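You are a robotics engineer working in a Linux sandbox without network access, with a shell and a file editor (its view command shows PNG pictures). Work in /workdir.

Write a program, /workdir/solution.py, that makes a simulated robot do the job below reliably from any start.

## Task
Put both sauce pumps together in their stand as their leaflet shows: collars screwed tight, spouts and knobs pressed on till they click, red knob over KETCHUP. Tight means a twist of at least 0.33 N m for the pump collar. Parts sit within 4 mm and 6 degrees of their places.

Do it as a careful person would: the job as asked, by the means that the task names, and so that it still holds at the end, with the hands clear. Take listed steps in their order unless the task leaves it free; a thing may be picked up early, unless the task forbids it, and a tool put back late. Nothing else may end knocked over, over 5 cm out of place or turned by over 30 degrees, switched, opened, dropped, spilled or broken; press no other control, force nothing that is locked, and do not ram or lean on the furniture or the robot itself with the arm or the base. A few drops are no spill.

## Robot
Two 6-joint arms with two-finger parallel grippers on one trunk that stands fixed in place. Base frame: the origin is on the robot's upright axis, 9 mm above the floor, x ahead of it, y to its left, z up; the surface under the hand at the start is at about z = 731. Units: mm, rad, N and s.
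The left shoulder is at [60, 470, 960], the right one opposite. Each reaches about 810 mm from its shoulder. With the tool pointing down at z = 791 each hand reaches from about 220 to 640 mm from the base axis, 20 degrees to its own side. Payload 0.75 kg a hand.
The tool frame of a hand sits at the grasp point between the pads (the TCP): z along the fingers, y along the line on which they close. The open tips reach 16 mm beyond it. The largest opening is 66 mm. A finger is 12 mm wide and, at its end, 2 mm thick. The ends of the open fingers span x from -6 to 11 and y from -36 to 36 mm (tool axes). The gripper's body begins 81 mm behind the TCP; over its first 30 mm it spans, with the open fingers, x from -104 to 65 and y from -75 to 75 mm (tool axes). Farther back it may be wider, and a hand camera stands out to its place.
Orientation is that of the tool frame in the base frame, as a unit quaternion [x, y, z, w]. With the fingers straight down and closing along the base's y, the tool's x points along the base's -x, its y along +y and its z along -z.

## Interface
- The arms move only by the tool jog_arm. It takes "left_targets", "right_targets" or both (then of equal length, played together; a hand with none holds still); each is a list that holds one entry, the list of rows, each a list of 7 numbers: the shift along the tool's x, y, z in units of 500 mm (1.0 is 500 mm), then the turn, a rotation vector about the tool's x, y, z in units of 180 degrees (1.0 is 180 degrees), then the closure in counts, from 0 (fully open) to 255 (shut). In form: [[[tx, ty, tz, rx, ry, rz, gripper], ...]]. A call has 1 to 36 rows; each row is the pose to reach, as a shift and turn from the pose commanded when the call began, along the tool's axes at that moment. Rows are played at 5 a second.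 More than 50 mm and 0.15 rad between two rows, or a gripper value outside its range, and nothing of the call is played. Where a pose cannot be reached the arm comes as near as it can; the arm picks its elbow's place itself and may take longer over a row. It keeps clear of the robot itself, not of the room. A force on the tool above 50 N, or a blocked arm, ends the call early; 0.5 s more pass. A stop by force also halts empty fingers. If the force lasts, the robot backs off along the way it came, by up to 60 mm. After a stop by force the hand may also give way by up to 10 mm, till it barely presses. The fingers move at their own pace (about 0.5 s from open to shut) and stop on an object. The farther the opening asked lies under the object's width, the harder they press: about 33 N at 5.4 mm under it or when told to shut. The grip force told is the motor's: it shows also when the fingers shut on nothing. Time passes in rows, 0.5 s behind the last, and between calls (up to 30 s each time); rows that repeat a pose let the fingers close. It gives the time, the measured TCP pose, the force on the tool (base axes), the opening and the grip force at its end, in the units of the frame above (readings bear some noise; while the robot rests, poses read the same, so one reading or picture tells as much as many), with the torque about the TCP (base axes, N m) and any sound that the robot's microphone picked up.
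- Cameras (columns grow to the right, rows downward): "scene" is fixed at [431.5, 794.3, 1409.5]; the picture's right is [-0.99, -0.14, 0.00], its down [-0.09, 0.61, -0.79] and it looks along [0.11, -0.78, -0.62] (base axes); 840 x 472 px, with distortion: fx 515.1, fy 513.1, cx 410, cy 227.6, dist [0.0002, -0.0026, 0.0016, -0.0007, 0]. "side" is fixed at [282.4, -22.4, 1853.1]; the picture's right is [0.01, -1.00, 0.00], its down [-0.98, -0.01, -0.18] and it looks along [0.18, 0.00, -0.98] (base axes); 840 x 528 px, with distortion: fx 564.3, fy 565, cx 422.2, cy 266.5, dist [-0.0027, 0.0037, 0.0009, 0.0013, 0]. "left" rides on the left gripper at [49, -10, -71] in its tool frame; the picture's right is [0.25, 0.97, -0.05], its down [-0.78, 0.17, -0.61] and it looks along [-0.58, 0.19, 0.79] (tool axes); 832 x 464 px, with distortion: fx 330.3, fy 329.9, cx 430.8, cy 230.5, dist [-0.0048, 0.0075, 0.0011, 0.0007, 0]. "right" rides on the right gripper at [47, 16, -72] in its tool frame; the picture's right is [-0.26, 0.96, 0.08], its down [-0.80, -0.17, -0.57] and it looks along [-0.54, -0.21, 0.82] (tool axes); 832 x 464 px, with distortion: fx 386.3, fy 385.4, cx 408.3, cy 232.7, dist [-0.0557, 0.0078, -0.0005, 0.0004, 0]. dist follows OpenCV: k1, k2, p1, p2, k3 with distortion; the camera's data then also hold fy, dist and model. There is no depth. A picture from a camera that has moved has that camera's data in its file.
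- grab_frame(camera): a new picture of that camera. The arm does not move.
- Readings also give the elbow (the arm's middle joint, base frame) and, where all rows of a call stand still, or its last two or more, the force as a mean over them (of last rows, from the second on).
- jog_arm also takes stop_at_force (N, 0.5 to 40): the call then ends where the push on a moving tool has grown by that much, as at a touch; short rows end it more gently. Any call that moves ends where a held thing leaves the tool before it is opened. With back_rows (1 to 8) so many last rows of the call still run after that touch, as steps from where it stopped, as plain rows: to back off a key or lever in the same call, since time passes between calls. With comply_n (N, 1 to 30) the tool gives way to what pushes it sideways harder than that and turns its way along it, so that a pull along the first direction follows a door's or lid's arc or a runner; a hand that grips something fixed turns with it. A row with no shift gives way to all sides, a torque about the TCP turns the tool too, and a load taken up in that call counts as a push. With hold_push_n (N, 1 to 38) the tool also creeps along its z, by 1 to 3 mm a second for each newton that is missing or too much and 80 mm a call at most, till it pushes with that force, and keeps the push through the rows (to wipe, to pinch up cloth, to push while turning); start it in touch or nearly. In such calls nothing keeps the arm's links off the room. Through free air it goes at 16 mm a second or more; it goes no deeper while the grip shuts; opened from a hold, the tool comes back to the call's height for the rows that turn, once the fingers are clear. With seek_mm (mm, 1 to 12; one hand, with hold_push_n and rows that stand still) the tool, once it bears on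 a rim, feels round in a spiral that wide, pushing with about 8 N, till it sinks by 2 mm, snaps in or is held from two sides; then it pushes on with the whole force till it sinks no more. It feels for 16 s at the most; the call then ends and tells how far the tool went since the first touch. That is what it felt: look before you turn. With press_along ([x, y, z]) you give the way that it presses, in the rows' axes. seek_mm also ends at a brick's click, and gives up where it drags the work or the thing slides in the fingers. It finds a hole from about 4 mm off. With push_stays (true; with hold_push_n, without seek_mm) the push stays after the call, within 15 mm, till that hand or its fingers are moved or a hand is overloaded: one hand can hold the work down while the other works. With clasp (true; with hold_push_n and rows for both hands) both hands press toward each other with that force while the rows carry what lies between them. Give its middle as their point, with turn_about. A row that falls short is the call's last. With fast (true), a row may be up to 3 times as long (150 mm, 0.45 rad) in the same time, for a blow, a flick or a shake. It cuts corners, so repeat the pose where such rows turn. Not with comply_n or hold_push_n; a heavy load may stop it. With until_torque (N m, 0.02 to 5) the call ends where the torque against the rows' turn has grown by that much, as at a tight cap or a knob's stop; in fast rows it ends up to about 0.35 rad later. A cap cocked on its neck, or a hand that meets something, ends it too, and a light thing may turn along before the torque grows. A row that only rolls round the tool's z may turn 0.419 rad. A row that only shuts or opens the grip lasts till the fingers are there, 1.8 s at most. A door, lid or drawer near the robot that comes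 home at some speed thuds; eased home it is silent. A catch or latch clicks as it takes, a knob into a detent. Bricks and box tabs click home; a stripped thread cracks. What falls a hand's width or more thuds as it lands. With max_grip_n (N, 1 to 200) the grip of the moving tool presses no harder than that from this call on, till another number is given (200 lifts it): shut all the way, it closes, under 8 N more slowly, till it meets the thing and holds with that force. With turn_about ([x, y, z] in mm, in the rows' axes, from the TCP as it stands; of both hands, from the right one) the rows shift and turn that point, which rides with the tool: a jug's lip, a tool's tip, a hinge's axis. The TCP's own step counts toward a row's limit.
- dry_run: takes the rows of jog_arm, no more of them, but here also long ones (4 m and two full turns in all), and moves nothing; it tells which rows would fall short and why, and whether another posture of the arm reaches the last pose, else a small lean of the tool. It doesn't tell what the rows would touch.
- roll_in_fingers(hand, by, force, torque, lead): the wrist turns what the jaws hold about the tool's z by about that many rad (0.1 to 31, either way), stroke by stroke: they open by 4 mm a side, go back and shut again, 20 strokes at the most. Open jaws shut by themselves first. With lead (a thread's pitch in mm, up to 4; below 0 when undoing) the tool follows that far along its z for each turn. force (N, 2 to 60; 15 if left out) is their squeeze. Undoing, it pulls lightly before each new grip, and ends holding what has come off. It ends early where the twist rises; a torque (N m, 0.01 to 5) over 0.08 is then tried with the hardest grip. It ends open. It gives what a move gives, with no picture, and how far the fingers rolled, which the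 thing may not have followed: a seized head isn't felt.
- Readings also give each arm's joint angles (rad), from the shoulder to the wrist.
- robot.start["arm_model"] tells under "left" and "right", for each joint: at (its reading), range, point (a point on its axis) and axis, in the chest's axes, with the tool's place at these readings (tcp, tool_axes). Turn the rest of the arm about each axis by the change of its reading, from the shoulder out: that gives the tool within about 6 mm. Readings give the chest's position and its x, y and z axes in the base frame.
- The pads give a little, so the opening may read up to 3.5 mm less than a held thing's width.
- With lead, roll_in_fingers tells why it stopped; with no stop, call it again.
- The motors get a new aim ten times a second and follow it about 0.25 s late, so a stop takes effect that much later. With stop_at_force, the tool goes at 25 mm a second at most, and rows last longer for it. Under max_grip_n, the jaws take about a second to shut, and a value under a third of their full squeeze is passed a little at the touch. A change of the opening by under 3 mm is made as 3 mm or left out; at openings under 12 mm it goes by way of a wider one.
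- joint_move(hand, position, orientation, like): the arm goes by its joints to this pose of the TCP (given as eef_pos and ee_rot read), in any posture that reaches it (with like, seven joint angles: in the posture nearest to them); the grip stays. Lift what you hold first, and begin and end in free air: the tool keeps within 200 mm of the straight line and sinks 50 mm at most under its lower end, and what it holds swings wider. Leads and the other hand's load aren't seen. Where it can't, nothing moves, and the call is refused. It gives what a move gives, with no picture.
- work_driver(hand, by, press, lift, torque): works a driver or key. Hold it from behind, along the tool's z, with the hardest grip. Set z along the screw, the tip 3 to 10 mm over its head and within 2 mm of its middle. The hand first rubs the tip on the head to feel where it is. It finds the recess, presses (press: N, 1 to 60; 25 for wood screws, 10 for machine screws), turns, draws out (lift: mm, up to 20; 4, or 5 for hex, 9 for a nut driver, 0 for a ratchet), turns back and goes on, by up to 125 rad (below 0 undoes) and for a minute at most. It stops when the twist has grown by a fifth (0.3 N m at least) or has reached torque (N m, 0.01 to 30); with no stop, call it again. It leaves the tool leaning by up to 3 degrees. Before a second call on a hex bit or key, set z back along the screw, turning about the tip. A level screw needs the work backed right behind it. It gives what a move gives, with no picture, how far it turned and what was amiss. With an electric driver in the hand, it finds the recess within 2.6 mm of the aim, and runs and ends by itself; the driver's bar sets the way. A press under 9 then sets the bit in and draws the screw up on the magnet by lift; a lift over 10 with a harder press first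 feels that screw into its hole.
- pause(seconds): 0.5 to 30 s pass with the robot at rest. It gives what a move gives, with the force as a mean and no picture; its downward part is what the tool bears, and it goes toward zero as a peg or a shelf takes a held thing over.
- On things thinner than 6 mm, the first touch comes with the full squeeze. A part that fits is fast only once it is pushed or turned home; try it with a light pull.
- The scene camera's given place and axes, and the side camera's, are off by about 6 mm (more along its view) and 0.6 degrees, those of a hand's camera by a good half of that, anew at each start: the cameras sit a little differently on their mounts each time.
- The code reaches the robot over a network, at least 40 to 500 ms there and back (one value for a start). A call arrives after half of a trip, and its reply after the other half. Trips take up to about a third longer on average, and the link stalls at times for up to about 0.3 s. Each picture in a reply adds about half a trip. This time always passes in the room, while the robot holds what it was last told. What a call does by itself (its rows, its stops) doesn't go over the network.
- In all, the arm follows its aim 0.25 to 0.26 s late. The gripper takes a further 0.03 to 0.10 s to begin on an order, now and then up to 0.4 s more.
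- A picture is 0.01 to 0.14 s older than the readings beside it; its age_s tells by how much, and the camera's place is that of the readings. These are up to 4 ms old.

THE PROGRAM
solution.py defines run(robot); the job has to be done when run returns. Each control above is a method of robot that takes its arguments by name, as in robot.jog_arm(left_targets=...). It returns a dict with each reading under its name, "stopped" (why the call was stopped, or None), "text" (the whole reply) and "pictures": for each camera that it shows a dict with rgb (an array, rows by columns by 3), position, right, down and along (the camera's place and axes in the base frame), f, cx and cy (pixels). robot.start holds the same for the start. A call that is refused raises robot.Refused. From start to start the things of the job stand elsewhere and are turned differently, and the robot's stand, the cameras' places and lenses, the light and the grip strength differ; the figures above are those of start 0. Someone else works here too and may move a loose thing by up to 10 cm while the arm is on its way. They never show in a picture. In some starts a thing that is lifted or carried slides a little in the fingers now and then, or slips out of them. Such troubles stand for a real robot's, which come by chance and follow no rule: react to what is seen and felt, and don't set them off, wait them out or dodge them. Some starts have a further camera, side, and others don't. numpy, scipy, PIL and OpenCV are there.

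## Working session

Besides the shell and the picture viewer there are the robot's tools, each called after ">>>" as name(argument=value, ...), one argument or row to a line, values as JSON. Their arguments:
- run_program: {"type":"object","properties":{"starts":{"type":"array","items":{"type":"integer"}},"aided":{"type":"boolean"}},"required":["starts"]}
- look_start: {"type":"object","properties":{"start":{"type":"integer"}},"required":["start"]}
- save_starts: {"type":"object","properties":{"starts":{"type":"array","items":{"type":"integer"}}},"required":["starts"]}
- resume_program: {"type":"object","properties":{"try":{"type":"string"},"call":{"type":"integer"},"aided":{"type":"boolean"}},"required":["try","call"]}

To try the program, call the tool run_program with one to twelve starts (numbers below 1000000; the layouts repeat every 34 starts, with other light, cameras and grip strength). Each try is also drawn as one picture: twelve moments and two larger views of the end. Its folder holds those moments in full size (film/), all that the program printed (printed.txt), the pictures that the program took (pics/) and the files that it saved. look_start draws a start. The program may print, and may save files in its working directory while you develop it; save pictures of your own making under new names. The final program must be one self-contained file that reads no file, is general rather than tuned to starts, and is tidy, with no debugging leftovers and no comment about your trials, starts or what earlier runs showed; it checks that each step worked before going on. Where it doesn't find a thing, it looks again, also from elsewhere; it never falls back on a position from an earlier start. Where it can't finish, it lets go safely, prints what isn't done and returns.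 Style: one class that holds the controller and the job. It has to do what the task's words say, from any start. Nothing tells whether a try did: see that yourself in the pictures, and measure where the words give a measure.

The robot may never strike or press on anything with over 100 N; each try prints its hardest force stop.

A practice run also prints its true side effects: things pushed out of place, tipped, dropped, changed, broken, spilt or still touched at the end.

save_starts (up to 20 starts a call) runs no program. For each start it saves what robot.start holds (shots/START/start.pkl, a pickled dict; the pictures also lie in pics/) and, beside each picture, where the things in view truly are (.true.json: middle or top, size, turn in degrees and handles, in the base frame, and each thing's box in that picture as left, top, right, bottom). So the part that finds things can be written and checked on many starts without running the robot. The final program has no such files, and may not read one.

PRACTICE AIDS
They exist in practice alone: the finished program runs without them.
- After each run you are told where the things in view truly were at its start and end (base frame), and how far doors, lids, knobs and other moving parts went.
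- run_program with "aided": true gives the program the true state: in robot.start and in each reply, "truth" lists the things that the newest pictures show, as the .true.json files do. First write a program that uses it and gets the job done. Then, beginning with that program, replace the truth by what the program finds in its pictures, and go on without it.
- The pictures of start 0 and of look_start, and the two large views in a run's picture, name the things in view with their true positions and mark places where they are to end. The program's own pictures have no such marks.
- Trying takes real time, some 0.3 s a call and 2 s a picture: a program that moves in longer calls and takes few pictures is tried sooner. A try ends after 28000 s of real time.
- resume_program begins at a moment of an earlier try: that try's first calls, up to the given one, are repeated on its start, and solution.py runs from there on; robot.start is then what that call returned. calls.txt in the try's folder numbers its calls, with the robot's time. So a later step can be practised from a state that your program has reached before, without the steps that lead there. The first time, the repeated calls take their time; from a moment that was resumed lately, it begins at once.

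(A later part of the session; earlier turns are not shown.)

```bash
cd /workdir && wc -l code/*.py && cat code/h_job.py code/z_end.py
```

```text
   317 code/a_geom.py
   107 code/b_sight.py
   108 code/c_arms.py
   195 code/d_parts.py
   382 code/e_know.py
   236 code/f_move.py
   100 code/g_plan.py
   593 code/h_job.py
     5 code/z_end.py
  2043 total
    # ---------------------------------------------------------------------------------------------- finding

    def find_stand(self, pictures):
        """Places the stand by the pictures, then each camera by the stand."""
        tops = []
        for picture in pictures.values():
            view, C = develop(self.net, picture), camera_pose(picture)
            rays = rays_through(view, *np.nonzero((view.labels == L.rim) | (view.labels == L.well))) @ C[:3, :3].T
            points = C[:3, 3] + rays * (830 - C[2, 3]) / rays[:, 2:]
            tops.append(points[self.random.random(len(rays)) < (norm(points - C[:3, 3]) / view.focal / 2) ** 2])
        tops = np.concatenate(tops)
        tops = tops[norm(tops[:, :2]) < 900]
        if len(tops) < 50:
            return False
        self.mat.T = pose(at=np.median(tops, 0) - 80 * Z)
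        self.loosen(self.mat, (.03, .03, 5, 20, 20, 10))
        return any([self.take_in({name: pictures[name]}) for name in sorted(pictures, reverse=True)])

    def look_from(self, arms, point, rise, nearest):
        """Takes a view of a point with the first of some hands that can get one."""
        for arm in arms:
            if self.watch(arm, point, rise=rise, nearest=nearest):
                return self.look(arm.hand)

    def look_round(self, arm):
        """Takes views of a hand's side of the table, and behind the stand once it is known what stands in the way."""
        for x, y, z in ((-170, 70, 30), (10, 190, 30), (-160, 300, 30), (-20, 380, 30), (85, 50, 8))[:4 + self.surveyed]:
            self.look_from([arm], apply(self.mat.T, (x, y * SIDE[arm.hand], z)), 35 + z, 160 + 4 * z)

    def survey(self):
        """Finds the stand and all the parts."""
        if not self.find_stand(self.pictures(*self.cameras)):
            for arm in self.arms:
                self.drive(arm, joint_line([self.angles(arm), self.angles(arm) - [0, .1, 0, 0, .1, 0]]))
            raise RuntimeError("the stand is not to be seen")
        for arm in self.arms:
            self.look_round(arm)
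        for kind in sorted(KINDS.values(), key=lambda kind: -kind.shape.radius):
            for _ in kind.bays:
                self.find(self.add_part(kind, np.zeros(6)), self.views)
        self.ketchup = max((1, -1), key=lambda side: self.redness(self.stand, L.ketchup, side))
        self.surveyed = True
        return True

    def seek(self, part):
        """Looks for a part round its last place, all over the table and closely at each hint; tells whether it plainly shows."""
        def by_distance(T):
            return sorted(self.arms, key=lambda arm: norm(self.in_world(self.mat, T)[:3, 3] - arm.shoulder))

        def fit_near(T, distance):
            (near, far), point = by_distance(T), apply(self.in_world(self.mat, T), part.kind.shape.middle)
            self.look_from([near, far], point, 65, distance)
            if self.find(part, self.views[-1:]) and not (part.flat and part.fit > PLAIN):
                point = apply(self.pose_of(part), part.kind.shape.middle)
                self.look_from([far, near], point, 40, 160 + part.kind.shape.radius)
                self.find(part, self.views[-2:])
            return part.fit

        was, part.known, part.doubted, self.views = part.T, False, False, []
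        self.look(*(name for name in self.cameras if name not in HANDS))
        if fit_near(was, 300) > PLAIN:
            return True
        for arm in [None] + by_distance(was):
            if arm:
                self.look_round(arm)
            if self.find(part, self.views) > PLAIN:
                return True
            part.known = False
            hints = [poses[0] for poses in self.guesses(part.kind, self.views) if len(poses)]
            if any(fit_near(T, 160 + 1.3 * part.kind.shape.radius) for T in hints[:2]):
                return part.fit > PLAIN
        return self.find(part, self.views) > PLAIN

    # --------------------------------------------------------------------------------------------- handling

    def approach(self, arm, part, holds, number):
        """Brings the fingers round a part for one of its grips, by what the hand's camera sees; gives the tool's pose."""
        kind, grip, opening = part.kind, self.grips_of(holds)[number], holds.openings[[number]]
        planned = self.holds(arm, part, self.pose_of(part)[None], grip[None], opening, 35)[1][0, 0]
        arm.opening, arm.release, arm.grasp = opening[0] * self.scale, opening, holds.widths[number] * self.scale
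        self.make_room(arm, self.reach(arm, planned[None], np.zeros(6))[0])
        self.travel(arm, self.reach(arm, backed(planned, 45), np.zeros(6))[0])
        for back in (16, 0):
            if part.bay is None:
                self.lay(part, 1 + back / 8)
            else:
                self.stir(part)
            part.known = self.inspect(part, arm.hand) or part.bay is not None
            tool = nearest_like(kind, self.pose_of(part), planned @ inverse(grip), self.scale) @ grip
            if not part.known or span(tool, planned, 50) > 9:
                raise RuntimeError(f"the {kind.name} has moved")
            free = np.isfinite(self.crowding(tool[None], opening, self.obstacles(part), lenient=True)[0])
            if not (free and self.close_in(arm, backed(tool, back), 1.3 + back / 12)):
                raise RuntimeError(f"the way to the {kind.name} is blocked")
        return tool

    def pick(self, arm, part, number):
        """Takes a part with one of its grips and lifts it."""
        tool = self.approach(arm, part, part.kind.holds, number)
        slip = gap(np.eye(4), inverse(self.pose_of(arm.tool)) @ tool) * [0, 1, 0, 1, 0, 1]
        self.open_to(arm, 0)
        arm.held, arm.tries, part.parent = part, 0, arm.tool
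        part.T = nudged(np.eye(4), slip) @ inverse(self.grips_of(part.kind.holds)[number])
        self.loosen(part, (1.3, 4, 1.3, 1.3, .6, 1.3))
        self.check_grip(arm)
        self.glide(arm, shifted(tool, 35 * Z))
        self.get_clear(arm, -3)
        self.check_held(arm, arm.hand)

    def grips_well(self, arm):
        return max(arm.grasp - 5, .6) < arm.width < arm.grasp + 3

    def check_grip(self, arm):
        if not self.grips_well(arm):
            raise RuntimeError(f"the {arm.held.kind.name} is not in the grip")

    def check_held(self, arm, *cameras):
        self.check_grip(arm)
        if not self.inspect(arm.held, *cameras):
            raise RuntimeError(f"the {arm.held.kind.name} has slid in the grip")

    def withdraw(self, arm):
        """Opens the hand and draws it back."""
        arm.held, arm.squeeze = None, FULL_SQUEEZE
        self.open_to(arm, max(arm.release[0] * self.scale, arm.width + 6))
        self.glide(arm, backed(self.pose_of(arm.tool), 42))

    def get_clear(self, arm, wanted):
        """Draws a hand back, or straight up if it holds a part, until it has the room that is wanted."""
        here = self.pose_of(arm.tool)
        ways = np.array([shifted(here, by * Z) if arm.held else backed(here, by / 2) for by in range(0, 101, 20)])
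        room = self.room(ways, self.load(arm), self.obstacles(), 8).min(0).clip(None, wanted)
        best = (room - 99 * (self.reach(arm, ways)[1] < -.05)).argmax()
        if best:
            self.glide(arm, ways[best])

    def carry(self, arm, places, height):
        """Takes the held part to so many mm over the best of some places; gives its pose there and the arm's postures."""
        part = arm.held
        costs, tools = self.holds(arm, part, places, inverse(part.T)[None], arm.release, height, lenient=True)
        if not np.isfinite(costs.min()):
            raise RuntimeError(f"the {part.kind.name} sits badly in the hand")
        tool = tools[costs.argmin(), 0]
        postures = self.reach(arm, shifted(tool, np.outer([height, height / 2, 0], Z)), np.zeros(6))[0]
        self.make_room(arm, postures)
        self.travel(arm, postures[0])
        self.blur(part, SLIDING)
        self.check_grip(arm)
        return tool @ part.T, postures

    def set_down(self, arm, spots):
        """Lays the held part down on the best of some spots."""
        part, kind = arm.held, arm.held.kind
        spot = self.carry(arm, spots, 26)[0]
        if kind.name == "spout" and spot[2, 2] > .9:
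            holder = self.landmarks[4 if self.in_frame(self.mat, spot)[1, 3] > 0 else 9]
            self.lower_in(arm, Record(kind=kind, bay=0, host=holder, T=self.in_frame(self.mat, spot)))
        else:
            self.inspect(part, arm.hand)
            self.close_in(arm, nearest_like(kind, spot, self.pose_of(part), self.scale) @ inverse(part.T), 2, 6)
        self.hang(part, self.mat, (3, 3, 3, 2, 2, 2))
        self.withdraw(arm)
        part.known = self.inspect(part, arm.hand)
        self.lay(part, 1)

    def recover(self):
        """After trouble, lets go of what the hands do not hold well and draws them out of tight places."""
        self.troubled = True
        for arm in self.arms:
            part, here = arm.held, self.pose_of(arm.tool)
            if part and not self.grips_well(arm):
                if arm.width > 1.2 and here[2, 3] > self.mat.T[2, 3] + 25 and self.inspect(part, arm.hand):
                    arm.grasp = arm.width
                else:
                    self.hang(part, self.mat, np.zeros(6))
                    part.T, part.known, arm.held = shifted(part.T, -part.T[2, 3] * Z), False, None
            if arm.opening == 0 and not arm.held:
                self.withdraw(arm)
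            else:
                self.get_clear(arm, 8)

    # ------------------------------------------------------------------------------------------- assembling

    def berth(self, kind, bay):
        """Where a kind of part belongs in a bay: the part that takes it, and its pose there."""
        return Record(kind=kind, bay=bay, host=self.seated.get((kind.host, bay), self.stand), T=pose(at=kind.seat * [1, bay, 1]))

    def over(self, berth, height=0):
        """The pose of a part on its way in, so many mm over its berth.

        High up, a collar goes by the top of the plunger. The grate leans, to leave room for a finger at the stand's wall.
        """
        kind, aside = berth.kind, np.zeros(3)
        T = self.in_world(berth.host, shifted(berth.T, kind.mouth * Z))
        T = pose(aligning(T[:3, 2], self.mat.T[:3, 2]) @ T[:3, :3], T[:3, 3])
        if kind.name == "collar":
            top = self.in_world(self.seated["plunger", berth.bay], pose(at=73 * Z))
            aside = (inverse(T) @ top)[:3, 3] * [1, 1, 0] * np.interp(height, [24, 34], [0, 1])
        T = T @ pose(at=aside + (height - kind.mouth) * self.scale * Z)
        return T @ swung(np.eye(4), about(Y, -20 * DEG), -21.5 * self.scale * X) if kind.name == "grate" else T

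    def stir(self, frame):
        """Allows for the play of a seated part and of those that it sits in."""
        while frame is not self.mat:
            rocking = .1 * (frame.parent is not self.mat)
            self.blur(frame, (rocking, rocking, .5, .5, .5, rocking))
            frame = frame.parent

    def onlookers(self, arm, point, postures, rise=30):
        """The cameras for an arm's work at a point: its own, and the other hand's if that can be brought to bear."""
        watched = norm(point - arm.other.shoulder) < 900 and self.watch(arm.other, point, postures, rise)
        return [arm.hand, arm.other.hand] if watched else [arm.hand]

    def lower_in(self, arm, berth):
        """Lines the held part up over a berth and lowers it in, a push fit only into the mouth; gives the cameras used.

        A single camera judges distance poorly, so further attempts then aim nearer to it and farther from it.
        """
        part, kind, tight = arm.held, berth.kind, berth.bay and berth.kind.force

        def goal(height):
            return nearest_like(kind, shifted(self.over(berth, height), aside), planned @ part.T, self.scale)

        def tool_at(height):
            return goal(height) @ inverse(part.T)

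        def miss(height):
            return gap(self.pose_of(part), goal(height))[3:]

        def has_entered(height):
            self.blur(part, SLIDING)
            self.check_held(arm, *cameras)
            return apply(self.pose_of(part) - goal(height), kind.shape.V[kind.shape.V[:, 2] < 2])[:, 2].max() < 3.3

        def coax(height):
            self.wiggle(arm, shifted(self.pose_of(arm.tool), miss(height).clip(-5, 5)))
            if tight and miss(height)[2] < -1.5:
                self.press(arm, shifted(self.pose_of(arm.tool), miss(height)), kind.force)

        def enter(mouth, attempt):
            sight = unit((self.pose_of(part) - self.pose_of(self.cameras[arm.hand]))[:3, 3] * [1, 1, 0])
            aside[:] = sight * (0, -4, 4)[attempt] * (len(cameras) == 1)
            for _ in range(3):
                self.close_in(arm, tool_at(mouth + 4), 1)
                held_up = miss(mouth + 4)[2] < -8
                self.check_held(arm, *cameras)
                if held_up and miss(mouth + 4)[2] < -8:
                    raise RuntimeError(f"something lies in the way of the {kind.name}")
                if norm(miss(mouth + 4)[:2]) < 1.2:
                    break
            height = max(mouth - 7, kind.drop)
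            self.glide(arm, tool_at(height), 3)
            if miss(height)[2] > -3.5 and (kind.name == "ball" or mouth < 11 and attempt or has_entered(height)):
                return True
            coax(height)
            return has_entered(height)

        place, postures = self.carry(arm, self.over(berth, kind.drop)[None], kind.mouth - kind.drop + 14)
        planned, aside = place @ inverse(part.T), np.zeros(3)
        cameras = self.onlookers(arm, self.over(berth, kind.mouth)[:3, 3], postures, 30 if berth.bay else 55)
        self.stir(berth.host)
        self.check_held(arm, *cameras)
        for mouth in (kind.mouth - 23, 22.3) if kind.name == "collar" else (kind.mouth,):
            if not any(enter(mouth, attempt) for attempt in range(3)):
                raise RuntimeError(f"the {kind.name} does not go in")
        if not (tight or self.close_in(arm, tool_at(kind.drop), 2, 7)):
            coax(kind.drop)
            self.close_in(arm, tool_at(kind.drop), 2, 7)
            if norm(miss(kind.drop)[:2]) > 5:
                raise RuntimeError(f"the {kind.name} is pushed aside")
        return cameras

    def insert(self, arm, berth):
        """Puts the held part in; a push fit is pressed at least hard enough to stay."""
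        part, kind = arm.held, berth.kind
        part.clicks = self.clicks
        cameras = self.lower_in(arm, berth)
        way, arm.held = gap(self.pose_of(part), self.over(berth, kind.drop))[3:], None
        self.seat(part, berth, self.in_frame(berth.host, self.pose_of(part)))
        self.loosen(part, (1.5, 1.5, 2, 1, 1, 3))
< truncated lines 291-332 >
...e_in(berth, part) if astray else berth.T
        else:
            T = self.pose_in(berth, part) if shows or self.find(part, self.views[-len(cameras):]) else None
        if T is None:
            self.hang(part, self.mat, (2, 2, 2, 1, 1, 1))
            self.seated.pop((kind.name, part.bay)).bay = None
            raise RuntimeError(f"the {kind.name} is not in its place")
        part.T, part.parent, part.known = T, berth.host, True
        part.home = {"plunger": T[2, 3] - kind.seat[2] < 2, "collar": False}.get(kind.name, not kind.pushes or self.clicks > part.clicks)

    def press(self, arm, home, most):
        """Pushes the tool down to a pose, harder whenever it is held up, until a click is heard or the push is at its most."""
        def height():
            return (self.pose_of(arm.tool) - home)[2, 3]

        clicks, force, lead = self.clicks, 4, 0
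        while self.clicks == clicks and height() > 0 and force <= most:
            was = height()
            self.glide(arm, shifted(home, max(was - lead, 0) * Z), 3, -force * Z)
            force, lead = (force, 5) if was - height() > 1.5 else (force + 6, 0)
        self.glide(arm, shifted(home, height() * Z), push=0 * Z)

    def push_home(self, part):
        """Presses a push fit that has been put in: a plunger down on its spring, the others until they click."""
        kind, pushes = part.kind, part.kind.pushes
        costs = [self.holds(arm, part, self.pose_of(part)[None], self.grips_of(pushes), pushes.openings, 35)[0][0]
                 + pushes.costs for arm in self.arms]
        if not np.isfinite(np.min(costs)):
            raise RuntimeError(f"the {kind.name} cannot be reached")
        hand, number = np.unravel_index(np.argmin(costs), np.shape(costs))
        arm = self.arms[hand]
        tool, cameras = self.approach(arm, part, pushes, number), [arm.hand]
        if kind.name == "spout":
            cameras = self.onlookers(arm, self.pose_of(part)[:3, 3] + 30 * Z, self.reach(arm, np.array([tool, backed(tool, 42)]))[0])
        self.open_to(arm, 0)
        self.point_ahead(arm, part, cameras)
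        self.press(arm, shifted(self.pose_of(arm.tool), (kind.seat[2] - part.T[2, 3] - 8) * Z), 46)
        self.withdraw(arm)
        self.loosen(part, (2, 2, 2, .7, .7, 3))
        self.check_seat(part, *cameras)

    def widest_swing(self, collar):
        """The arm, the grip and the first and last azimuth of the widest swing round a collar's axis."""
        axis, found = pose(at=self.over(self.berth(collar.kind, collar.bay), 4)[:3, 3]), []
        for arm, (tips, *_) in itertools.product(self.arms, grips((0, 0, 15), 0, tilts=range(20, 91, 5), beyond=10, play=0)):
            grip = stretched(tips, self.scale) @ pose(at=-TIPS)
            azimuths = np.arctan2(*(axis[:3, 3] - arm.shoulder)[1::-1]) + np.arange(70, -71, -4) * DEG
            tools = axis @ pose(about(Z, azimuths)) @ grip
            q, margin = self.reach(arm, tools, BENT)
            room = self.room(shifted(tools, -4 * Z), hand_balls(58 * self.scale), self.obstacles(collar), 9).min(0)
            ends = np.flatnonzero(np.diff(np.r_[False, (margin > .02) & (q[:, 4] > .27) & (room > 2), False]))
            found += [(b - a + q[a:b, 4].min(), Record(arm=arm, grip=grip, first=azimuths[a], last=azimuths[b - 1]))
                      for a, b in ends.reshape(-1, 2) if b - a > 4]
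        if not found:
            raise RuntimeError("the collar cannot be reached")
        return max(found, key=lambda swing: swing[0])[1]

    def screw(self, collar):
        """Turns a collar down, stroke by stroke, until it is tight.

        It is run down with so light a grip that the fingers slide at the thread's end, before the stand would turn along.
        When it resists or sinks no more, the full grip turns it by small steps and the twist is read after each.
        """
        swing, pivot = self.widest_swing(collar), self.pose_of(collar)[:3, 3]
        arm, first, last = swing.arm, swing.first, swing.last

        def tool_at(azimuth):
            return pose(about(Z, azimuth), pivot) @ swing.grip

        def height():
            return collar.T[2, 3] - collar.kind.seat[2]

        def sweep(start, end, squeeze=0):
            arm.opening, arm.squeeze = 0 if squeeze else 58 * self.scale, squeeze or FULL_SQUEEZE
            self.drive(arm, self.trace(arm, tool_at(start + (end - start) * eased(abs(end - start) / .115))),
                       -2 * Z if squeeze else None)
            self.robot.say("sweep", round((end - start) / DEG), squeeze, arm.moment[2], arm.force, arm.width, gap(tool_at(end), self.pose_of(arm.tool))[2:] / ([DEG] + [1] * 3))
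            return arm.moment[2]

        def wrench(start):
            twists = []
            while len(twists) < (8 if max(twists, default=0) > .22 else 3) and max(twists, default=0) < VERY_TIGHT:
                twists.append(sweep(start, start - 2.5 * DEG, FULL_SQUEEZE))
                start -= 2.5 * DEG
            return start, max(twists) > TIGHT

        arm.opening, arm.release = 58 * self.scale, np.array([58])
        middle = np.clip(np.arctan2(*(pivot - arm.shoulder)[1::-1]), last + 15 * DEG, first - 10 * DEG)
        self.make_room(arm, self.reach(arm, tool_at(np.linspace(first, last, 5)), BENT)[0])
        self.travel(arm, self.reach(arm, backed(tool_at(middle), 30), BENT)[0])
        self.look(arm.hand)
        pivot, azimuth, turned, heights, stalled, tight = self.pose_of(collar)[:3, 3], middle, 0, {}, False, False
        self.close_in(arm, tool_at(middle), 1.3)
        while turned < 10 * np.pi and not tight:
            heights[turned] = height()
            if height() < 2.2:
                first, last = min(first, middle + 36 * DEG), max(last, middle - 30 * DEG)
            sweep(azimuth, first)
            twist, azimuth, turned = sweep(first, last, 24 if stalled else 12), last, turned + first - last
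            strain = twist + norm(gap(tool_at(last), self.pose_of(arm.tool))[3:5]) / 30
            self.stir(collar.parent)
            self.loosen(collar, (1, 1, 0, .5, .5, 1.2))
            self.look(arm.hand)
            pivot[2] = self.pose_of(collar)[2, 3]
            stalled = any(turned - then > 2.5 and was - height() < .45 for then, was in heights.items())
            self.robot.say("collar", round(turned / 2 / np.pi, 2), collar.T[:3, 3] - collar.kind.seat, self.pose_of(collar)[:3, 3] - pivot, collar.fit, "stand", self.stand.T[:2, 3], round(heading(self.stand.T) / DEG, 1))
            if height() < 3 and (stalled or strain > .17 + .06 * height()):
                sweep(last, middle + 10 * DEG)
                azimuth, tight = wrench(middle + 10 * DEG)
        self.withdraw(arm)
        self.loosen(self.stand, (0, 0, 2, 3, 3, 0), .5)
        self.loosen(collar, (1.5, 1.5, 0, .7, .7, 2))
        self.check_seat(collar, arm.hand)
        collar.home = tight and height() < 3

    def choose(self, berth):
        """The loose part for a berth: one that already lies on it, else the one on its side, or the knob in its colour.

        A ball or spring that was lost right over the barrel and shows nowhere has fallen in.
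        """
        def distance(part):
            return norm((self.pose_of(part) - self.over(berth))[:2, 3])

        def merit(part):
            if berth.kind.name == "knob":
                return (part.red if part.known else .3) * berth.bay * self.ketchup
            return part.known, distance(part) < 50, part.T[1, 3] * berth.bay

        parts = self.loose(berth.kind.name)
        for part in parts:
            if not part.known:
                may_be_in = berth.kind.name in HIDDEN and distance(part) < 12
                if not self.seek(part) and may_be_in:
                    part.T, part.known = self.in_frame(self.mat, self.over(berth)), True
        part = max(parts, key=merit)
        if not part.known or any(other.picks and not other.known for other in parts):
            raise RuntimeError(f"the {berth.kind.name} is not to be seen")
        return part

    def neighbour(self, part, poses, within):
        """The other loose part that comes nearest to a part at some poses, if within so many mm."""
        balls = np.insert(part.kind.cloud * self.scale, 3, 0, axis=1)
        others = [other for other in self.parts[1:] if other.parent is self.mat and other.known and other is not part
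                  and other.misses < 2]
        gaps = [self.room(poses, balls, [(other.shape, self.pose_of(other), self.scale)], within).min() for other in others]
        return others[np.argmin(gaps)] if min(gaps, default=within) < within else None

    def in_the_way(self, part, berth):
        return self.neighbour(part, np.array([self.over(berth, height) for height in (0, berth.kind.mouth)]), 8)

    def take(self, part, goals):
        """Picks a part up with the grip that suits its way to one of some poses."""
        part.picks, part.misses = part.picks + 1, part.misses + 1
        plan, tipped = self.plan(part, goals, 2 + 2 * part.picks), None
        if not np.isfinite(plan.cost) and part.T[2, 2] < .6:
            tipped = self.spots(part, tipped=True)
            plan = self.plan(part, tipped, 99)
        if not np.isfinite(plan.cost):
            part.known = False
            raise RuntimeError(f"the {part.kind.name} cannot be reached")
        plan.arm.spots = tipped if plan.spot is None else plan.spot[None]
        self.pick(plan.arm, part, plan.grip)
        part.misses = 0

    def fetch(self, berth):
        """Picks up the part for a berth, unless it turns out to lie there; first, what lies in the way."""
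        part, kind = self.choose(berth), berth.kind
        T, part.clicks, self.wanted = self.pose_in(berth, part), self.clicks, part
        if T is not None:
            part.home = kind.proud < 3
            return self.seat(part, berth, T)
        for other in self.parts[1:]:
            if self.troubled and other.doubted and other.bay is None and other is not part:
                self.seek(other)
        self.troubled = False
        other = self.in_the_way(part, berth) or part.misses > 2 and self.neighbour(part, self.pose_of(part)[None], 35)
        return self.take(other, self.spots(other)) if other else self.take(part, self.over(berth, kind.drop)[None])

    def loose(self, name):
        return [part for part in self.parts if part.shape == name and part.bay is None]

    def free_ball(self):
        """One step toward getting a ball out from behind the stand, where no hand reaches; tells whether none is there.

        It is nudged along with the foot of a barrel, which can be done only until the lids are on.
        """
        arm = max(self.arms, key=lambda arm: bool(arm.held))
        for part in self.loose("ball") + self.loose("barrel"):
            if not (part.known or arm.held):
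                self.seek(part)
        ball = next((ball for ball in self.loose("ball") if ball.known and ball.T[0, 3] > 55 and abs(ball.T[1, 3]) < 128), None)
        if arm.held and (not ball or arm.spots is not None or arm.tries > 2):
            arm.tries += 1
            return self.set_down(arm, self.spots(arm.held) if arm.spots is None or arm.tries > 2 else arm.spots)
        if not ball:
            return True
        way = unit((np.array([85, np.copysign(170, ball.T[1, 3]), 0]) - ball.T[:3, 3]) * [1, 1, 0])
        start, end = (self.in_world(self.mat, pose(at=np.maximum(ball.T[:3, 3] + by * way, (78, -999, 5.5)))) for by in (-32, 5))
        if not arm.held:
            return self.take(min(self.loose("barrel"), key=lambda part: (part.misses, norm(part.T[:3, 3] - ball.T[:3, 3]))), start[None])
        arm.tries += 1
        place, postures = self.carry(arm, start[None], 45)
        cameras = self.onlookers(arm, self.pose_of(ball)[:3, 3] + 8 * Z, postures, 40)
        self.check_held(arm, *cameras)
        tool = nearest_like(arm.held.kind, place, self.pose_of(arm.held)) @ inverse(arm.held.T)
        self.close_in(arm, tool, 1.5, 7)
        self.glide(arm, shifted(tool, (end - start)[:3, 3]), 2.5)
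        self.glide(arm, shifted(tool, 45 * Z))
        arm.tries = 0
        self.look(*self.cameras)
        self.find(ball, self.views[-len(self.cameras):])
        return False

    def advance(self, berth):
        """One step toward having a part home in a berth, from the state that things are in; tells whether it is home."""
        kind, key = berth.kind, (berth.kind.name, berth.bay)
        part, place = self.seated.get(key), self.over(berth, kind.mouth)[:3, 3]
        arm = min(self.arms, key=lambda arm: (not arm.held, norm(place - arm.shoulder)))
        if arm.held:
            arm.tries += 1
            if arm.tries > 2 or arm.held is not self.wanted or self.in_the_way(arm.held, berth):
                self.set_down(arm, self.spots(arm.held))
            elif arm.spots is None:
                self.insert(arm, berth)
            else:
                self.set_down(arm, arm.spots)
        elif not part:
            self.fetch(berth)
        elif kind.name == "collar":
            self.screw(part)
        elif kind.pushes and self.clicks == part.clicks:
            self.push_home(part)
        elif self.watch(arm, place, rise=50):
            self.check_seat(part, arm.hand)
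        return key in self.seated and self.seated[key].home

    def leave(self):
        """Lays down what the hands still hold and takes them clear."""
        for arm in self.arms:
            if arm.held:
                self.set_down(arm, self.spots(arm.held))
            self.park(arm)
        return True

    def persist(self, times, step, *arguments):
        """Repeats a step until it tells that it is done, clearing up after each trouble."""
        troubles = RuntimeError, ValueError, self.robot.Refused
        for _ in range(times):
            try:
                if step(*arguments):
                    return True
            except troubles as trouble:
                print("Trouble:", str(trouble)[:80])
                with contextlib.suppress(*troubles):
                    self.recover()
        return False

    def steps(self):
        """The kinds of part and their bays, in the leaflet's order."""
        return [(kind, bay) for kind in KINDS.values() for bay in sorted(kind.bays, key=lambda bay: bay * self.mat.T[1, 3])]

    def put_in(self, kind, bay):
        if kind.name == "lid" and len(self.loose("lid")) == 2:
            self.persist(24, self.free_ball)
        return self.persist(30, self.advance, self.berth(kind, bay))

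    def run(self):
        ready = self.persist(4, self.survey)
        left = list(itertools.dropwhile(lambda step: ready and self.put_in(*step), self.steps()))
        if ready and not self.persist(4, self.leave):
            print("The hands could not be taken clear.")
        print("Not done: " + ", ".join(kind.name for kind, _ in left) if left else "Both pumps are put together.")

def run(robot):
    PumpAssembly(robot).run()
```

```bash
cd /workdir && sed -n 286,336p code/h_job.py && cat code/e_know.py
```

```text
        self.withdraw(arm)
        self.check_seat(part, *cameras)

    def point_ahead(self, arm, part, cameras):
        """Turns a spout that the hand holds in its socket until it points to the front of its lid and of the stand."""
        for _ in range(3 * (part.kind.name == "spout")):
            self.blur(part, (1.5, 1.5, 4, .3, .3, .5))
            self.inspect(part, *cameras)
            off = np.mean([heading(self.in_frame(frame, self.pose_of(part))) for frame in (part.parent, self.stand)])
            self.robot.say("point_ahead", round(off / DEG, 1), part.fit)
            if abs(off) < 1.5 * DEG:
                break
            self.glide(arm, swung(self.pose_of(arm.tool), about(Z, -off), self.pose_of(part)[:3, 3]), 2)
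            part.T = part.T @ pose(about(Z, -off))

    def seat(self, part, berth, T):
        part.T, part.parent, part.bay, part.known = T, berth.host, berth.bay, True
        self.seated[berth.kind.name, berth.bay] = part

    def pose_in(self, berth, part):
        """The pose of a part in the host of a berth, if it lies there; else None."""
        kind = berth.kind
        T, level = nearest_like(kind, self.in_frame(berth.host, self.pose_of(part)), berth.T), pose(at=min(kind.mouth, 2 * kind.shape.middle[2]) * Z * (not kind.pushes))
        miss = gap(berth.T @ level, T @ level)
        self.robot.say("pose_in", kind.name, miss / ([DEG] * 3 + [1] * 3), part.fit)
        straight = norm(miss[:2]) < (16 if kind.proud > 3 else 4) * DEG and abs(miss[2]) < (20 if kind.proud > 3 else 6) * DEG
        return T if straight and norm(miss[3:5]) < 4.5 and -6 < miss[5] < kind.proud else None

    def check_seat(self, part, *cameras):
        """Makes sure that a part lies in its berth; what is hidden in the barrel must not show anywhere near."""
        kind, berth = part.kind, self.berth(part.kind, part.bay)
        self.stir(berth.host)
        shows = self.inspect(part, *cameras)
        if kind.name in HIDDEN:
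            astray = (self.find(part, self.views[-len(cameras):]) > PLAIN
                      and norm((self.pose_of(part) - self.over(berth, kind.mouth))[:3, 3]) < 150)
            T = self.pose_in(berth, part) if astray else berth.T
        else:
            T = self.pose_in(berth, part) if shows or self.find(part, self.views[-len(cameras):]) else None
        if T is None:
            self.hang(part, self.mat, (2, 2, 2, 1, 1, 1))
            self.seated.pop((kind.name, part.bay)).bay = None
            raise RuntimeError(f"the {kind.name} is not in its place")
        part.T, part.parent, part.known = T, berth.host, True
        part.home = {"plunger": T[2, 3] - kind.seat[2] < 2, "collar": False}.get(kind.name, not kind.pushes or self.clicks > part.clicks)

    def press(self, arm, home, most):
        """Pushes the tool down to a pose, harder whenever it is held up, until a click is heard or the push is at its most."""
        def height():
            return (self.pose_of(arm.tool) - home)[2, 3]

# -------------------------------------------------------------------------------------------------- the job

FAINT, PLAIN = .2, .45
EFFORT, COVER, KEEP, STOP = 14, 1., .9, .6
TIGHT, VERY_TIGHT = .42, .6
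PASSING, SLIDING = (.2, .2, .2, .6, .6, .6), (.6, 2.6, .6, .8, .25, .8)


class PumpAssembly:
    """Knows where things are, moves the arms and does the job.

    All that has a place is a frame in one tree: parts hang from the mat, from the part that they sit in or from a
    hand. One Kalman filter holds these frames, the common scale of the parts and the offsets of the joints.
    A step that goes wrong raises RuntimeError and is tried again from what is then seen.
    """

    def __init__(self, robot):
        self.robot, self.net, self.random = robot, load_net(), np.random.default_rng(0)
        self.frames, self.parts, self.views, self.arms, self.cameras, self.seated = [], [], [], [], {}, {}
        self.offsets, self.moves, self.clicks = np.r_[-.03, np.zeros(12)], 0, 0
        self.surveyed, self.troubled, self.wanted = False, False, None
        self.P = np.diag(np.r_[.04, np.tile([.6, .5, .6, 1.7, 1.7, 4], 2) * DEG] ** 2)
        self.mat = self.add_frame(None, np.eye(4), np.zeros(6), "mat")
        self.stand = self.add_part(STAND, (0, 0, .2, .7, .7, 0))
        self.landmarks = [self.mat] + [self.add_frame(self.mat, np.eye(4), (0, 0, 0, 1.5, 1.5, 0), f"holder{number}")
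                                       for number in range(len(HOLDERS))]
        self.add_frame(self.mat, pose(about(Y, .52), (165, 0, 0)), shape="leaflets")
        for number, hand in enumerate(HANDS):
            self.arms.append(Record(hand=hand, shoulder=np.array([60., 470 * SIDE[hand], 960]), opening=WIDE_OPEN,
                                    slot=slice(1 + 6 * number, 7 + 6 * number), trim=np.zeros(6),
                                    parked=np.array([-.1 * SIDE[hand], -.45, 1.95, 0, 1.25, 0]), aim=None,
                                    in_step=False, held=None, squeeze=FULL_SQUEEZE, last_opening=WIDE_OPEN))
        self.note(robot.start)
        for arm, other in zip(self.arms, self.arms[::-1]):
            arm.other, arm.last_seen = other, arm.reading
            arm.tool = self.add_frame(None, np.eye(4), PASSING, arm=arm)
            arm.fingers = [self.add_frame(arm.tool, np.eye(4), shape="finger") for _ in range(2)]
            arm.mount = inverse(arm.reading) @ camera_pose(robot.start["pictures"][arm.hand])
            self.cameras[arm.hand] = self.add_frame(arm.tool, arm.mount, (.35, .35, .35, 3, 3, 4))
        for name, picture in robot.start["pictures"].items():
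            if name not in HANDS:
                self.cameras[name] = self.add_frame(None, camera_pose(picture), (.5, .5, .5, 7, 7, 7))

    # ------------------------------------------------------------------------------------- where things are

    @property
    def scale(self):
        return np.exp(self.offsets[0])

    def add_frame(self, parent, T, spread=None, shape=None, arm=None):
        frame = Record(parent=parent, T=T, shape=shape, arm=arm, slot=None, known=True, number=len(self.frames),
                       scales=shape not in (None, "finger"))
        self.frames.append(frame)
        if spread is not None:
            frame.slot, self.P = slice(len(self.P), len(self.P) + 6), np.pad(self.P, (0, 6))
            self.loosen(frame, spread)
        return frame

    def add_part(self, kind, spread):
        part = self.add_frame(self.mat, np.eye(4), spread, kind.name)
        vars(part).update(kind=kind, known=kind is STAND, bay=None, fit=None, doubted=False, home=False, picks=0, misses=0)
        self.parts.append(part)
        return part

    def blur(self, frame, spread):
        """Makes a frame more unsure by a spread (degrees, mm); a held part turns about the grip."""
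        root = np.diag(np.multiply(spread, [DEG] * 3 + [1] * 3))
        if frame.scales and frame.parent and frame.parent.arm:
            root[3:, :3] = skew(TIPS / 2 - frame.T[:3, 3]) @ root[:3, :3]
        self.P[frame.slot, frame.slot] += root @ root.T

    def loosen(self, frame, spread, keep=0.):
        """Makes a frame as unsure as the spread says, keeping a share of what was known."""
        self.P[frame.slot] *= keep
        self.P[:, frame.slot] *= keep
        self.blur(frame, np.multiply(spread, np.sqrt(1 - keep ** 2)))

    def size(self, frame):
        return self.scale if frame and frame.scales else 1

    def angles(self, arm):
        return arm.q + self.offsets[arm.slot]

    def base_of(self, frame):
        if frame.parent:
            return self.pose_of(frame.parent)
        return links(frame.arm.shoulder, self.angles(frame.arm))[3] if frame.arm else np.eye(4)

    def pose_of(self, frame):
        return self.base_of(frame) @ stretched(frame.T, self.size(frame.parent))

    def in_world(self, frame, T):
        return self.pose_of(frame) @ stretched(T, self.size(frame))

    def in_frame(self, frame, W):
        return stretched(inverse(self.pose_of(frame)) @ W, 1 / self.size(frame))

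    def hang(self, part, parent, spread):
        part.T, part.parent = self.in_frame(parent, self.pose_of(part)), parent
        self.loosen(part, spread)

    def twists(self, frame):
        """How a frame turns and shifts, about the origin, with each of the filter's unknowns."""
        J, base = self.twists(frame.parent) if frame.parent else np.zeros((6, len(self.P))), self.base_of(frame)
        R, shift = base[:3, :3], base[:3, :3] @ frame.T[:3, 3] * self.size(frame.parent)
        if frame.arm:
            J[:, frame.arm.slot] = joint_twists(frame.arm.shoulder, self.angles(frame.arm))
        if frame.parent and frame.parent.scales:
            J[3:, 0] += shift
        if frame.slot:
            J[:, frame.slot] = np.block([[R, 0 * R], [skew(base[:3, 3] + shift) @ R, R * self.size(frame.parent)]])
        return J

    def belief(self):
        return self.offsets, [frame.T for frame in self.frames], self.P.copy()

    def believe(self, belief, step=None):
        self.offsets, poses, self.P = belief[0], belief[1], belief[2].copy()
        for frame, T in zip(self.frames, poses):
            frame.T = nudged(T, step[frame.slot]) if frame.slot and step is not None else T
        if step is not None:
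            self.offsets = self.offsets + step[:len(self.offsets)]

    # ---------------------------------------------------------------------------------------------- looking

    def in_sight(self, view):
        """The frames that a view may show, and their meshes and poses in its camera."""
        to_camera, frames, items = inverse(self.pose_of(view.camera)), [], []
        for frame in self.frames:
            if frame.shape and frame.known and (view.moves == self.moves or not frame.parent or not frame.parent.arm):
                shape, M = MESHES[frame.shape], scaled(to_camera @ self.pose_of(frame), self.size(frame))
                middle = apply(M, shape.middle)
                if (np.abs(middle[:2]) < middle[2] * view.centre * 1.1 / view.focal + 1.7 * shape.radius).all():
                    frames.append(frame)
                    items.append((shape, M))
        return frames, items

    def fit(self, views, wanted, shaken=False):
        """Fits all that is unsure to the outlines of some frames; gives (points matched, points due) for each."""
        start, step, numbers = self.belief(), np.zeros(len(self.P)), {frame.number for frame in wanted}
        if shaken:
            step = self.random.multivariate_normal(step, self.P, check_valid="ignore", method="eigh")
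            self.believe(start, step)
        for cooling in .55 ** np.arange(12):
            H, g, widest, tally = np.zeros_like(self.P), np.zeros_like(step), 0, np.zeros((len(self.frames), 2))
            for view in views:
                frames, items = self.in_sight(view)
                which = [k for k, frame in enumerate(frames) if frame.number in numbers
                         and (frame.shape != "finger" or frame.parent is view.camera.parent)]
                edge, C = outline(items, view.focal, 9, which), self.pose_of(view.camera)
                slope = np.c_[edge.normal, -(edge.normal * edge.P[:, :2]).sum(1) / edge.P[:, 2]] @ C[:3, :3].T
                zoom = view.focal / edge.P[:, 2]
                rows = np.c_[np.cross(apply(C, edge.P), slope), slope] * zoom[:, None]
                spread, moves, camera = np.zeros(len(rows)), {}, self.twists(view.camera)
                for k in np.unique(edge.item):
                    A, own = self.twists(frames[k]) - camera, edge.item == k
                    A[3:, 0] -= C[:3, :3] @ items[k][1][:3, 3] * frames[k].scales
                    spread[own], moves[k] = np.sqrt(np.abs((rows[own] @ (A @ self.P @ A.T) * rows[own]).sum(1))), A
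                spread, grain = np.minimum(spread, 25) * cooling, np.hypot(.6, .2 * zoom)
                offset, trust, hidden = edge_offsets(view, edge, 2.5 * spread + 4 * grain)
                weight = trust / (1 + (offset / (1.5 * grain + 1.2 * spread)) ** 2) ** 2 / (grain ** 2 + spread ** 2 / 10)
                for k, A in moves.items():
                    own = edge.item == k
                    terms = np.c_[rows[own], offset[own], grain[own]]
                    S = terms.T @ (terms * weight[own, None]) * 25 / (25 + own.sum())
                    S -= np.outer(S[7], S[7]) / (S[7, 7] + 6)
                    H, g = H + A.T @ S[:6, :6] @ A, g + A.T @ S[:6, 6]
                    due = own & ~hidden
                    tally[frames[k].number] += (due & (trust > 0) & (np.abs(offset) < 2 * grain)).sum(), due.sum()
                    widest = max(widest, np.median(spread[own] / grain[own]))
            P = np.linalg.solve(np.eye(len(H)) + self.P @ H, self.P)
            step = P @ (g + H @ step)
            self.believe(start, step)
            if widest < .6 and cooling < 1:
                break
        self.P = (P + P.T) / 2
        return tally

    def take_in(self, pictures):
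        """Corrects what is known by new pictures, and notes which parts do not show where they should."""
        views = [develop(self.net, picture) for picture in pictures.values()]
        for view, name in zip(views, pictures):
            view.camera, view.moves = self.cameras[name], self.moves
        wanted, fingers = self.landmarks + self.parts, []
        for arm in self.arms:
            if arm.hand in pictures:
                self.note_pose(arm, camera_pose(pictures[arm.hand]) @ inverse(arm.mount), arm.q)
            keep, arm.last_seen = np.exp(-span(arm.last_seen, arm.reading) / 150), arm.reading
            arm.tool.T = nudged(np.eye(4), gap(np.eye(4), arm.tool.T) * keep)
            self.loosen(arm.tool, PASSING, keep)
            for finger, side in zip(arm.fingers, (np.eye(4), MIRROR)):
                finger.T = side @ pose(at=Y * arm.width / 2)
            fingers += arm.fingers * (not self.surveyed)
        start, tries = self.belief(), []
        while len(tries) < (2 if self.surveyed else 12) and not any(found.quality > .62 for found in tries):
            matched, due = self.fit(views, wanted + fingers, bool(tries)).T
            quality = sum(matched[frame.number] for frame in wanted) / (sum(due[frame.number] for frame in wanted) + 10)
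            tries.append(Record(quality=quality, belief=self.belief(), matched=matched, due=due))
            self.believe(start)
        best = max(tries, key=lambda found: found.quality)
        for part in self.parts:
            part.fit = best.matched[part.number] / best.due[part.number] if best.due[part.number] >= 20 else None
        amiss = [part.number for part in self.parts if part.fit is not None and part.fit < .3]
        if amiss and self.surveyed:
            self.fit(views, [frame for frame in wanted if frame.number not in amiss])
        elif best.quality > .4 or self.surveyed:
            self.believe(best.belief)
        else:
            return 0
        for view in views:
            view.camera = Record(parent=self.mat, T=self.in_frame(self.mat, self.pose_of(view.camera)), slot=None,
                                 arm=None)
        self.views = self.views[-11:] + views
        return best.quality

    def pictures(self, *cameras):
        return {name: self.listen(self.robot.grab_frame(camera=name))["pictures"][name] for name in cameras}

    def look(self, *cameras):
        """Takes pictures in; a loose part that does not show at its place is followed if it plainly shows nearby."""
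        self.take_in(self.pictures(*cameras))
        for part in self.parts * self.surveyed:
            if part.parent is self.mat and part.bay is None and part.fit is not None:
                was, views = part.T, self.views[-len(cameras):]
                part.doubted = part.fit < FAINT and not (self.find(part, views) > PLAIN and norm((part.T - was)[:3, 3]) < 150)
                if part.doubted:
                    part.T, part.known, part.fit = was, True, 0
                    self.lay(part, 1.5)

    def inspect(self, part, *cameras):
        """Looks at a part and tells whether it may be there; where it shows badly, poses farther off are tried."""
        def score(poses):
            return likeness(part.kind, self.in_frame(self.mat, self.in_world(part.parent, poses)), views)

        self.look(*cameras)
        views, loose = self.views[-len(cameras):], part.parent is self.mat
        if part.fit is not None and part.fit < PLAIN:
            tries, former = [(part.fit, self.belief())], score(part.T)
            self.loosen(part, (2.5, 12, 2.5, 5, 1, 5) if part.parent.arm else (5, 5, 8, 4, 4, 1 if loose else 4))
            start = self.belief()
            poses = nudged(part.T, 1.5 * self.random.multivariate_normal(np.zeros(6), self.P[part.slot, part.slot], 1000))
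            for part.T in [part.T, *poses[np.argsort(-score(poses))[:4]]]:
                matched, due = self.fit(views, [part])[part.number]
                if matched > max(PLAIN, part.fit + .15) * (due + 5) and score(part.T) > former - .1:
                    tries.append((matched / (due + 5), self.belief()))
                self.believe(start)
            part.fit, best = max(tries, key=lambda found: found[0])
            self.believe(best)
        return part.fit is None or part.fit > FAINT or not loose and score(part.T) > .3

    def ground(self, points, margin=0):
        """The height of the mat or the table under points of the mat's frame."""
        return np.where((np.abs(points[..., :2] + (19.9, 0)) + margin < (159.9, 410.2)).all(-1), 0, TABLE_Z)

    def unexplained(self, kind, view):
        """A view without those labels of a kind of part that known parts explain, and with the depth of what is built."""
        worth, labels, C, (frames, items) = kind.worth, view.labels.copy(), view.camera.T, self.in_sight(view)
        rows, columns = np.nonzero(worth[labels] > .5)
        rays, taken = rays_through(view, rows, columns), np.zeros_like(labels)
        landing = apply(C, rays * -C[2, 3] / np.minimum(rays @ C[2, :3], -.01)[:, None])
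        taken[rows, columns] = cast([item for item in items if worth[item[0].labels].max() > .5], rays)[1]
        taken = (cv2.dilate(taken, np.ones((9, 9)))[rows, columns] > 0) | (np.abs(landing[:, :2] + (40, 0)) > (350, 620)).any(1)
        labels[rows[taken], columns[taken]] = BEYOND
        border = cv2.morphologyEx(labels, cv2.MORPH_GRADIENT, np.ones((5, 5)))[rows, columns] > 0
        hints = self.random.permutation(np.flatnonzero(border & ~taken))[::2][:40]
        pieces = np.searchsorted(kind.pieces, ALIKE[labels[rows[hints], columns[hints]]])
        sights = np.c_[0 * rays + C[:3, 3], rays @ C[:3, :3].T, labels[rows, columns]][~taken]
        grid = np.mgrid[4:labels.shape[0]:8, 4:labels.shape[1]:8]
        built = [item for frame, item in zip(frames, items) if frame is self.stand or getattr(frame, "bay", None) is not None]
        depth = cv2.erode(cast(built, rays_through(view, *grid.reshape(2, -1)))[0].reshape(grid[0].shape).astype("f"), None)
        depth = cv2.resize(depth, labels.shape[::-1], interpolation=cv2.INTER_NEAREST)
        labels[np.isin(labels, STAND.shape.labels) & (worth[labels] < 0)] = L.room
        return Record(**{**vars(view), "labels": labels, "depth": depth}, sights=sights, hints=rays[hints, :2], pieces=pieces)

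    def guesses(self, kind, views):
        """Place by place, likely poses (in the mat's frame) of a kind of part among the pixels that no known part explains."""
        views, effort = [self.unexplained(kind, view) for view in views], max(round(EFFORT / len(views)), 1)
        sights, wide, middle = np.concatenate([view.sights for view in views]), 1 + kind.shape.radius / 9, pose(at=kind.dots.mean(0))
        if len(sights) < 12:
            return

        def score(poses):
            points = apply(poses, kind.corners.reshape(-1, 3)[::3])
            height = (points[..., 2] - self.ground(points)).min(1)
            return likeness(kind, poses, views) + COVER * coverage(kind, poses, views) + np.interp(height, [-30, -2, 3, 20], [-1, 0, 0, -.05]) * len(views)

        def distinct(poses, apart, most):
            found = []
            while len(poses) and len(found) < most:
                found.append(poses[0])
                twins = poses[0] @ kind.likes[:None if kind.name != "ball" else 1] @ middle
                turned = np.einsum("aij,bij->ab", poses[:, :3, :3], twins[:, :3, :3]).max(1) < 1 + 2 * np.cos(apart)
                poses = poses[turned & (kind.name != "ball") | (norm((poses @ middle - twins[0])[:, :3, 3]) > 30 * apart)]
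            return np.array(found)

        def climb(poses):
            for size in .7 ** np.arange(9):
                steps = self.random.normal(0, size, (len(poses), 16, 6)) * (np.arange(16) > 0)[:, None]
                steps[:, ::2] *= [.2, .2, 1, 1, 1, .2]
                tries = nudged(poses[:, None] @ middle, steps * [.25, .25, .25, wide, wide, wide]) @ inverse(middle)
                scores = score(tries.reshape(-1, 4, 4)).reshape(len(poses), -1)
                poses = tries[np.arange(len(poses)), scores.argmax(1)][np.argsort(-scores.max(1))]
                poses = distinct(poses, .3, int(5 + 14 * effort * size ** 2))
            return poses

        count = 1500 * effort
        origin, ray, label = np.split(self.random.choice(sights, count), [3, 6], axis=1)
        poses = pose(about(Z, self.random.uniform(0, 2 * np.pi, count))) @ self.random.choice(kind.rests, count)
        poses[1200:] = pose(turn(self.random.normal(0, self.random.choice([.15, .4, 1.5], (count - 1200, 1)) * np.ones(3)))) @ poses[1200:]
        poses = shifted(poses, -apply(poses, kind.corners.reshape(-1, 3))[..., 2:].min(1) * Z)
        dot = kind.dots[(self.random.random((count, len(kind.dots))) + (kind.names == label)).argmax(1)]
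        dot = (poses @ pose(at=dot))[:, :3, 3]
        fall = np.minimum(ray[:, 2:], -.02)
        level = np.where(np.arange(count) < 900, self.ground(origin + ray * (dot - origin)[:, 2:] / fall),
                         TABLE_Z + 140 * self.random.random(count) ** 2)
        poses = shifted(poses, origin + ray * (level[:, None] + (dot - origin)[:, 2:]) / fall - dot)
        poses = np.r_[poses, [self.in_frame(self.mat, self.in_world(berth.host, berth.T)) for berth in (self.berth(kind, bay) for bay in kind.bays)]]
        poses = poses[np.argsort(-score(poses))]
        turned = np.array([pose(about(Z, azimuth * DEG)) @ rest for rest in kind.rests for azimuth in range(
            0, 360 // kind.turns if abs(rest[2, 2]) > .99 else 360, 30)])
        quarters = middle @ pose(Rotation.create_group("O").as_matrix()) @ inverse(middle)
        for _ in range(4):
            best = climb(distinct(poses[:99 * effort], .4, 12 * effort))
            lowest = apply(best[0], kind.shape.V)[:, 2].min()
            near = climb(np.r_[shifted(turned, ((best[0] - turned) @ middle)[:, :3, 3] * [1, 1, 0] + lowest * Z), best, (best[0] @ quarters)[:24 * (effort > 1)]])
            scores = score(near)
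            yield near[scores > max(KEEP * scores[0], .3)]
            poses = poses[np.argsort(norm(((poses - best[0]) @ middle)[:, :2, 3]) < 50, kind="stable")]

    def find(self, part, views):
        """Seeks a part in some views; tells how well it fits there."""
        self.hang(part, self.mat, np.zeros(6))
        former, part.known, tries = [part.T] if part.known else [], False, [(0, part.T)]
        for poses in itertools.chain([former], self.guesses(part.kind, views)):
            for part.T in poses:
                for _ in range(2):
                    part.known = True
                    self.loosen(part, (5, 5, 6, 3, 3, 2.5))
                    matched, due = self.fit(views, [part])[part.number]
                    tries += [(matched / (due + 15), part.T)] * int(matched > .3 * (due + 15))
                    if not .15 < matched / (due + 15) < .75:
                        break
            part.known = False
            if max(found[0] for found in tries) > STOP:
                break
        part.fit, part.T = max(tries, key=lambda found: found[0])
        part.known = bool(part.fit > 0)
        self.lay(part, 1.5)
        if part.known and part.kind.name == "knob":
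            part.red = self.redness(part, L.knob)
        return part.fit

    def lay(self, part, slack):
        """Takes a loose part not to sink into the ground, and to rest flat on it if it nearly does."""
        kind, points = part.kind, apply(part.T, part.kind.shape.V)
        sunk = (self.ground(points, 6) - points[:, 2]).max()
        part.T, part.flat = shifted(part.T, max(sunk - 1.2 * (kind.name != "ball"), 0) * Z), False
        middle = apply(part.T, kind.shape.middle)
        if kind.name == "ball":
            part.T, part.flat = pose(at=middle - kind.shape.middle), sunk > -3
            return self.loosen(part, (0, 0, 0, slack, slack, 1))
        if kind.turns == ROUND:
            part.T = part.T @ pose(about(Z, np.arctan2(part.T[2, 1], part.T[2, 0])))
        for up in kind.rests[:2, 2, :3] if kind.name == "spout" else [*kind.rests[:, 2, :3], -Z]:
            flat = swung(part.T, aligning(part.T[:3, :3] @ up, Z), middle)
            air, rocking = apply(flat, kind.shape.V)[:, 2].min() - self.ground(middle), .3 if abs(up[2]) > .99 else 1
            if part.T[2, :3] @ up > .9 and span(flat, part.T, max(kind.shape.radius, 40)) < 3.5 and abs(air) < 3:
                part.T, part.flat = shifted(flat, -air * Z), True
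                return self.loosen(part, (rocking, rocking, slack, slack, slack, .5))
        return self.loosen(part, (2.5, 2.5, 1.5 * slack, slack, slack, 1))

    def redness(self, frame, label, side=0):
        """How red the pixels with a label are on a frame, or on its one side."""
        colours = [np.zeros((0, 3))]
        for view in self.views:
            rows, columns = np.nonzero(view.labels == label)
            rays, M = rays_through(view, rows, columns), inverse(self.in_frame(frame, self.pose_of(view.camera)))
            depth, _, owner = cast([(MESHES[frame.shape], M)], rays)
            colours.append(view.rgb[rows, columns][(owner == 0) & (apply(inverse(M), rays * depth[:, None])[:, 1] * side >= 0)])
        red, green, _ = np.concatenate(colours).T
        return np.median((red - green) / (red + green + 1)) if len(red) else 0
```

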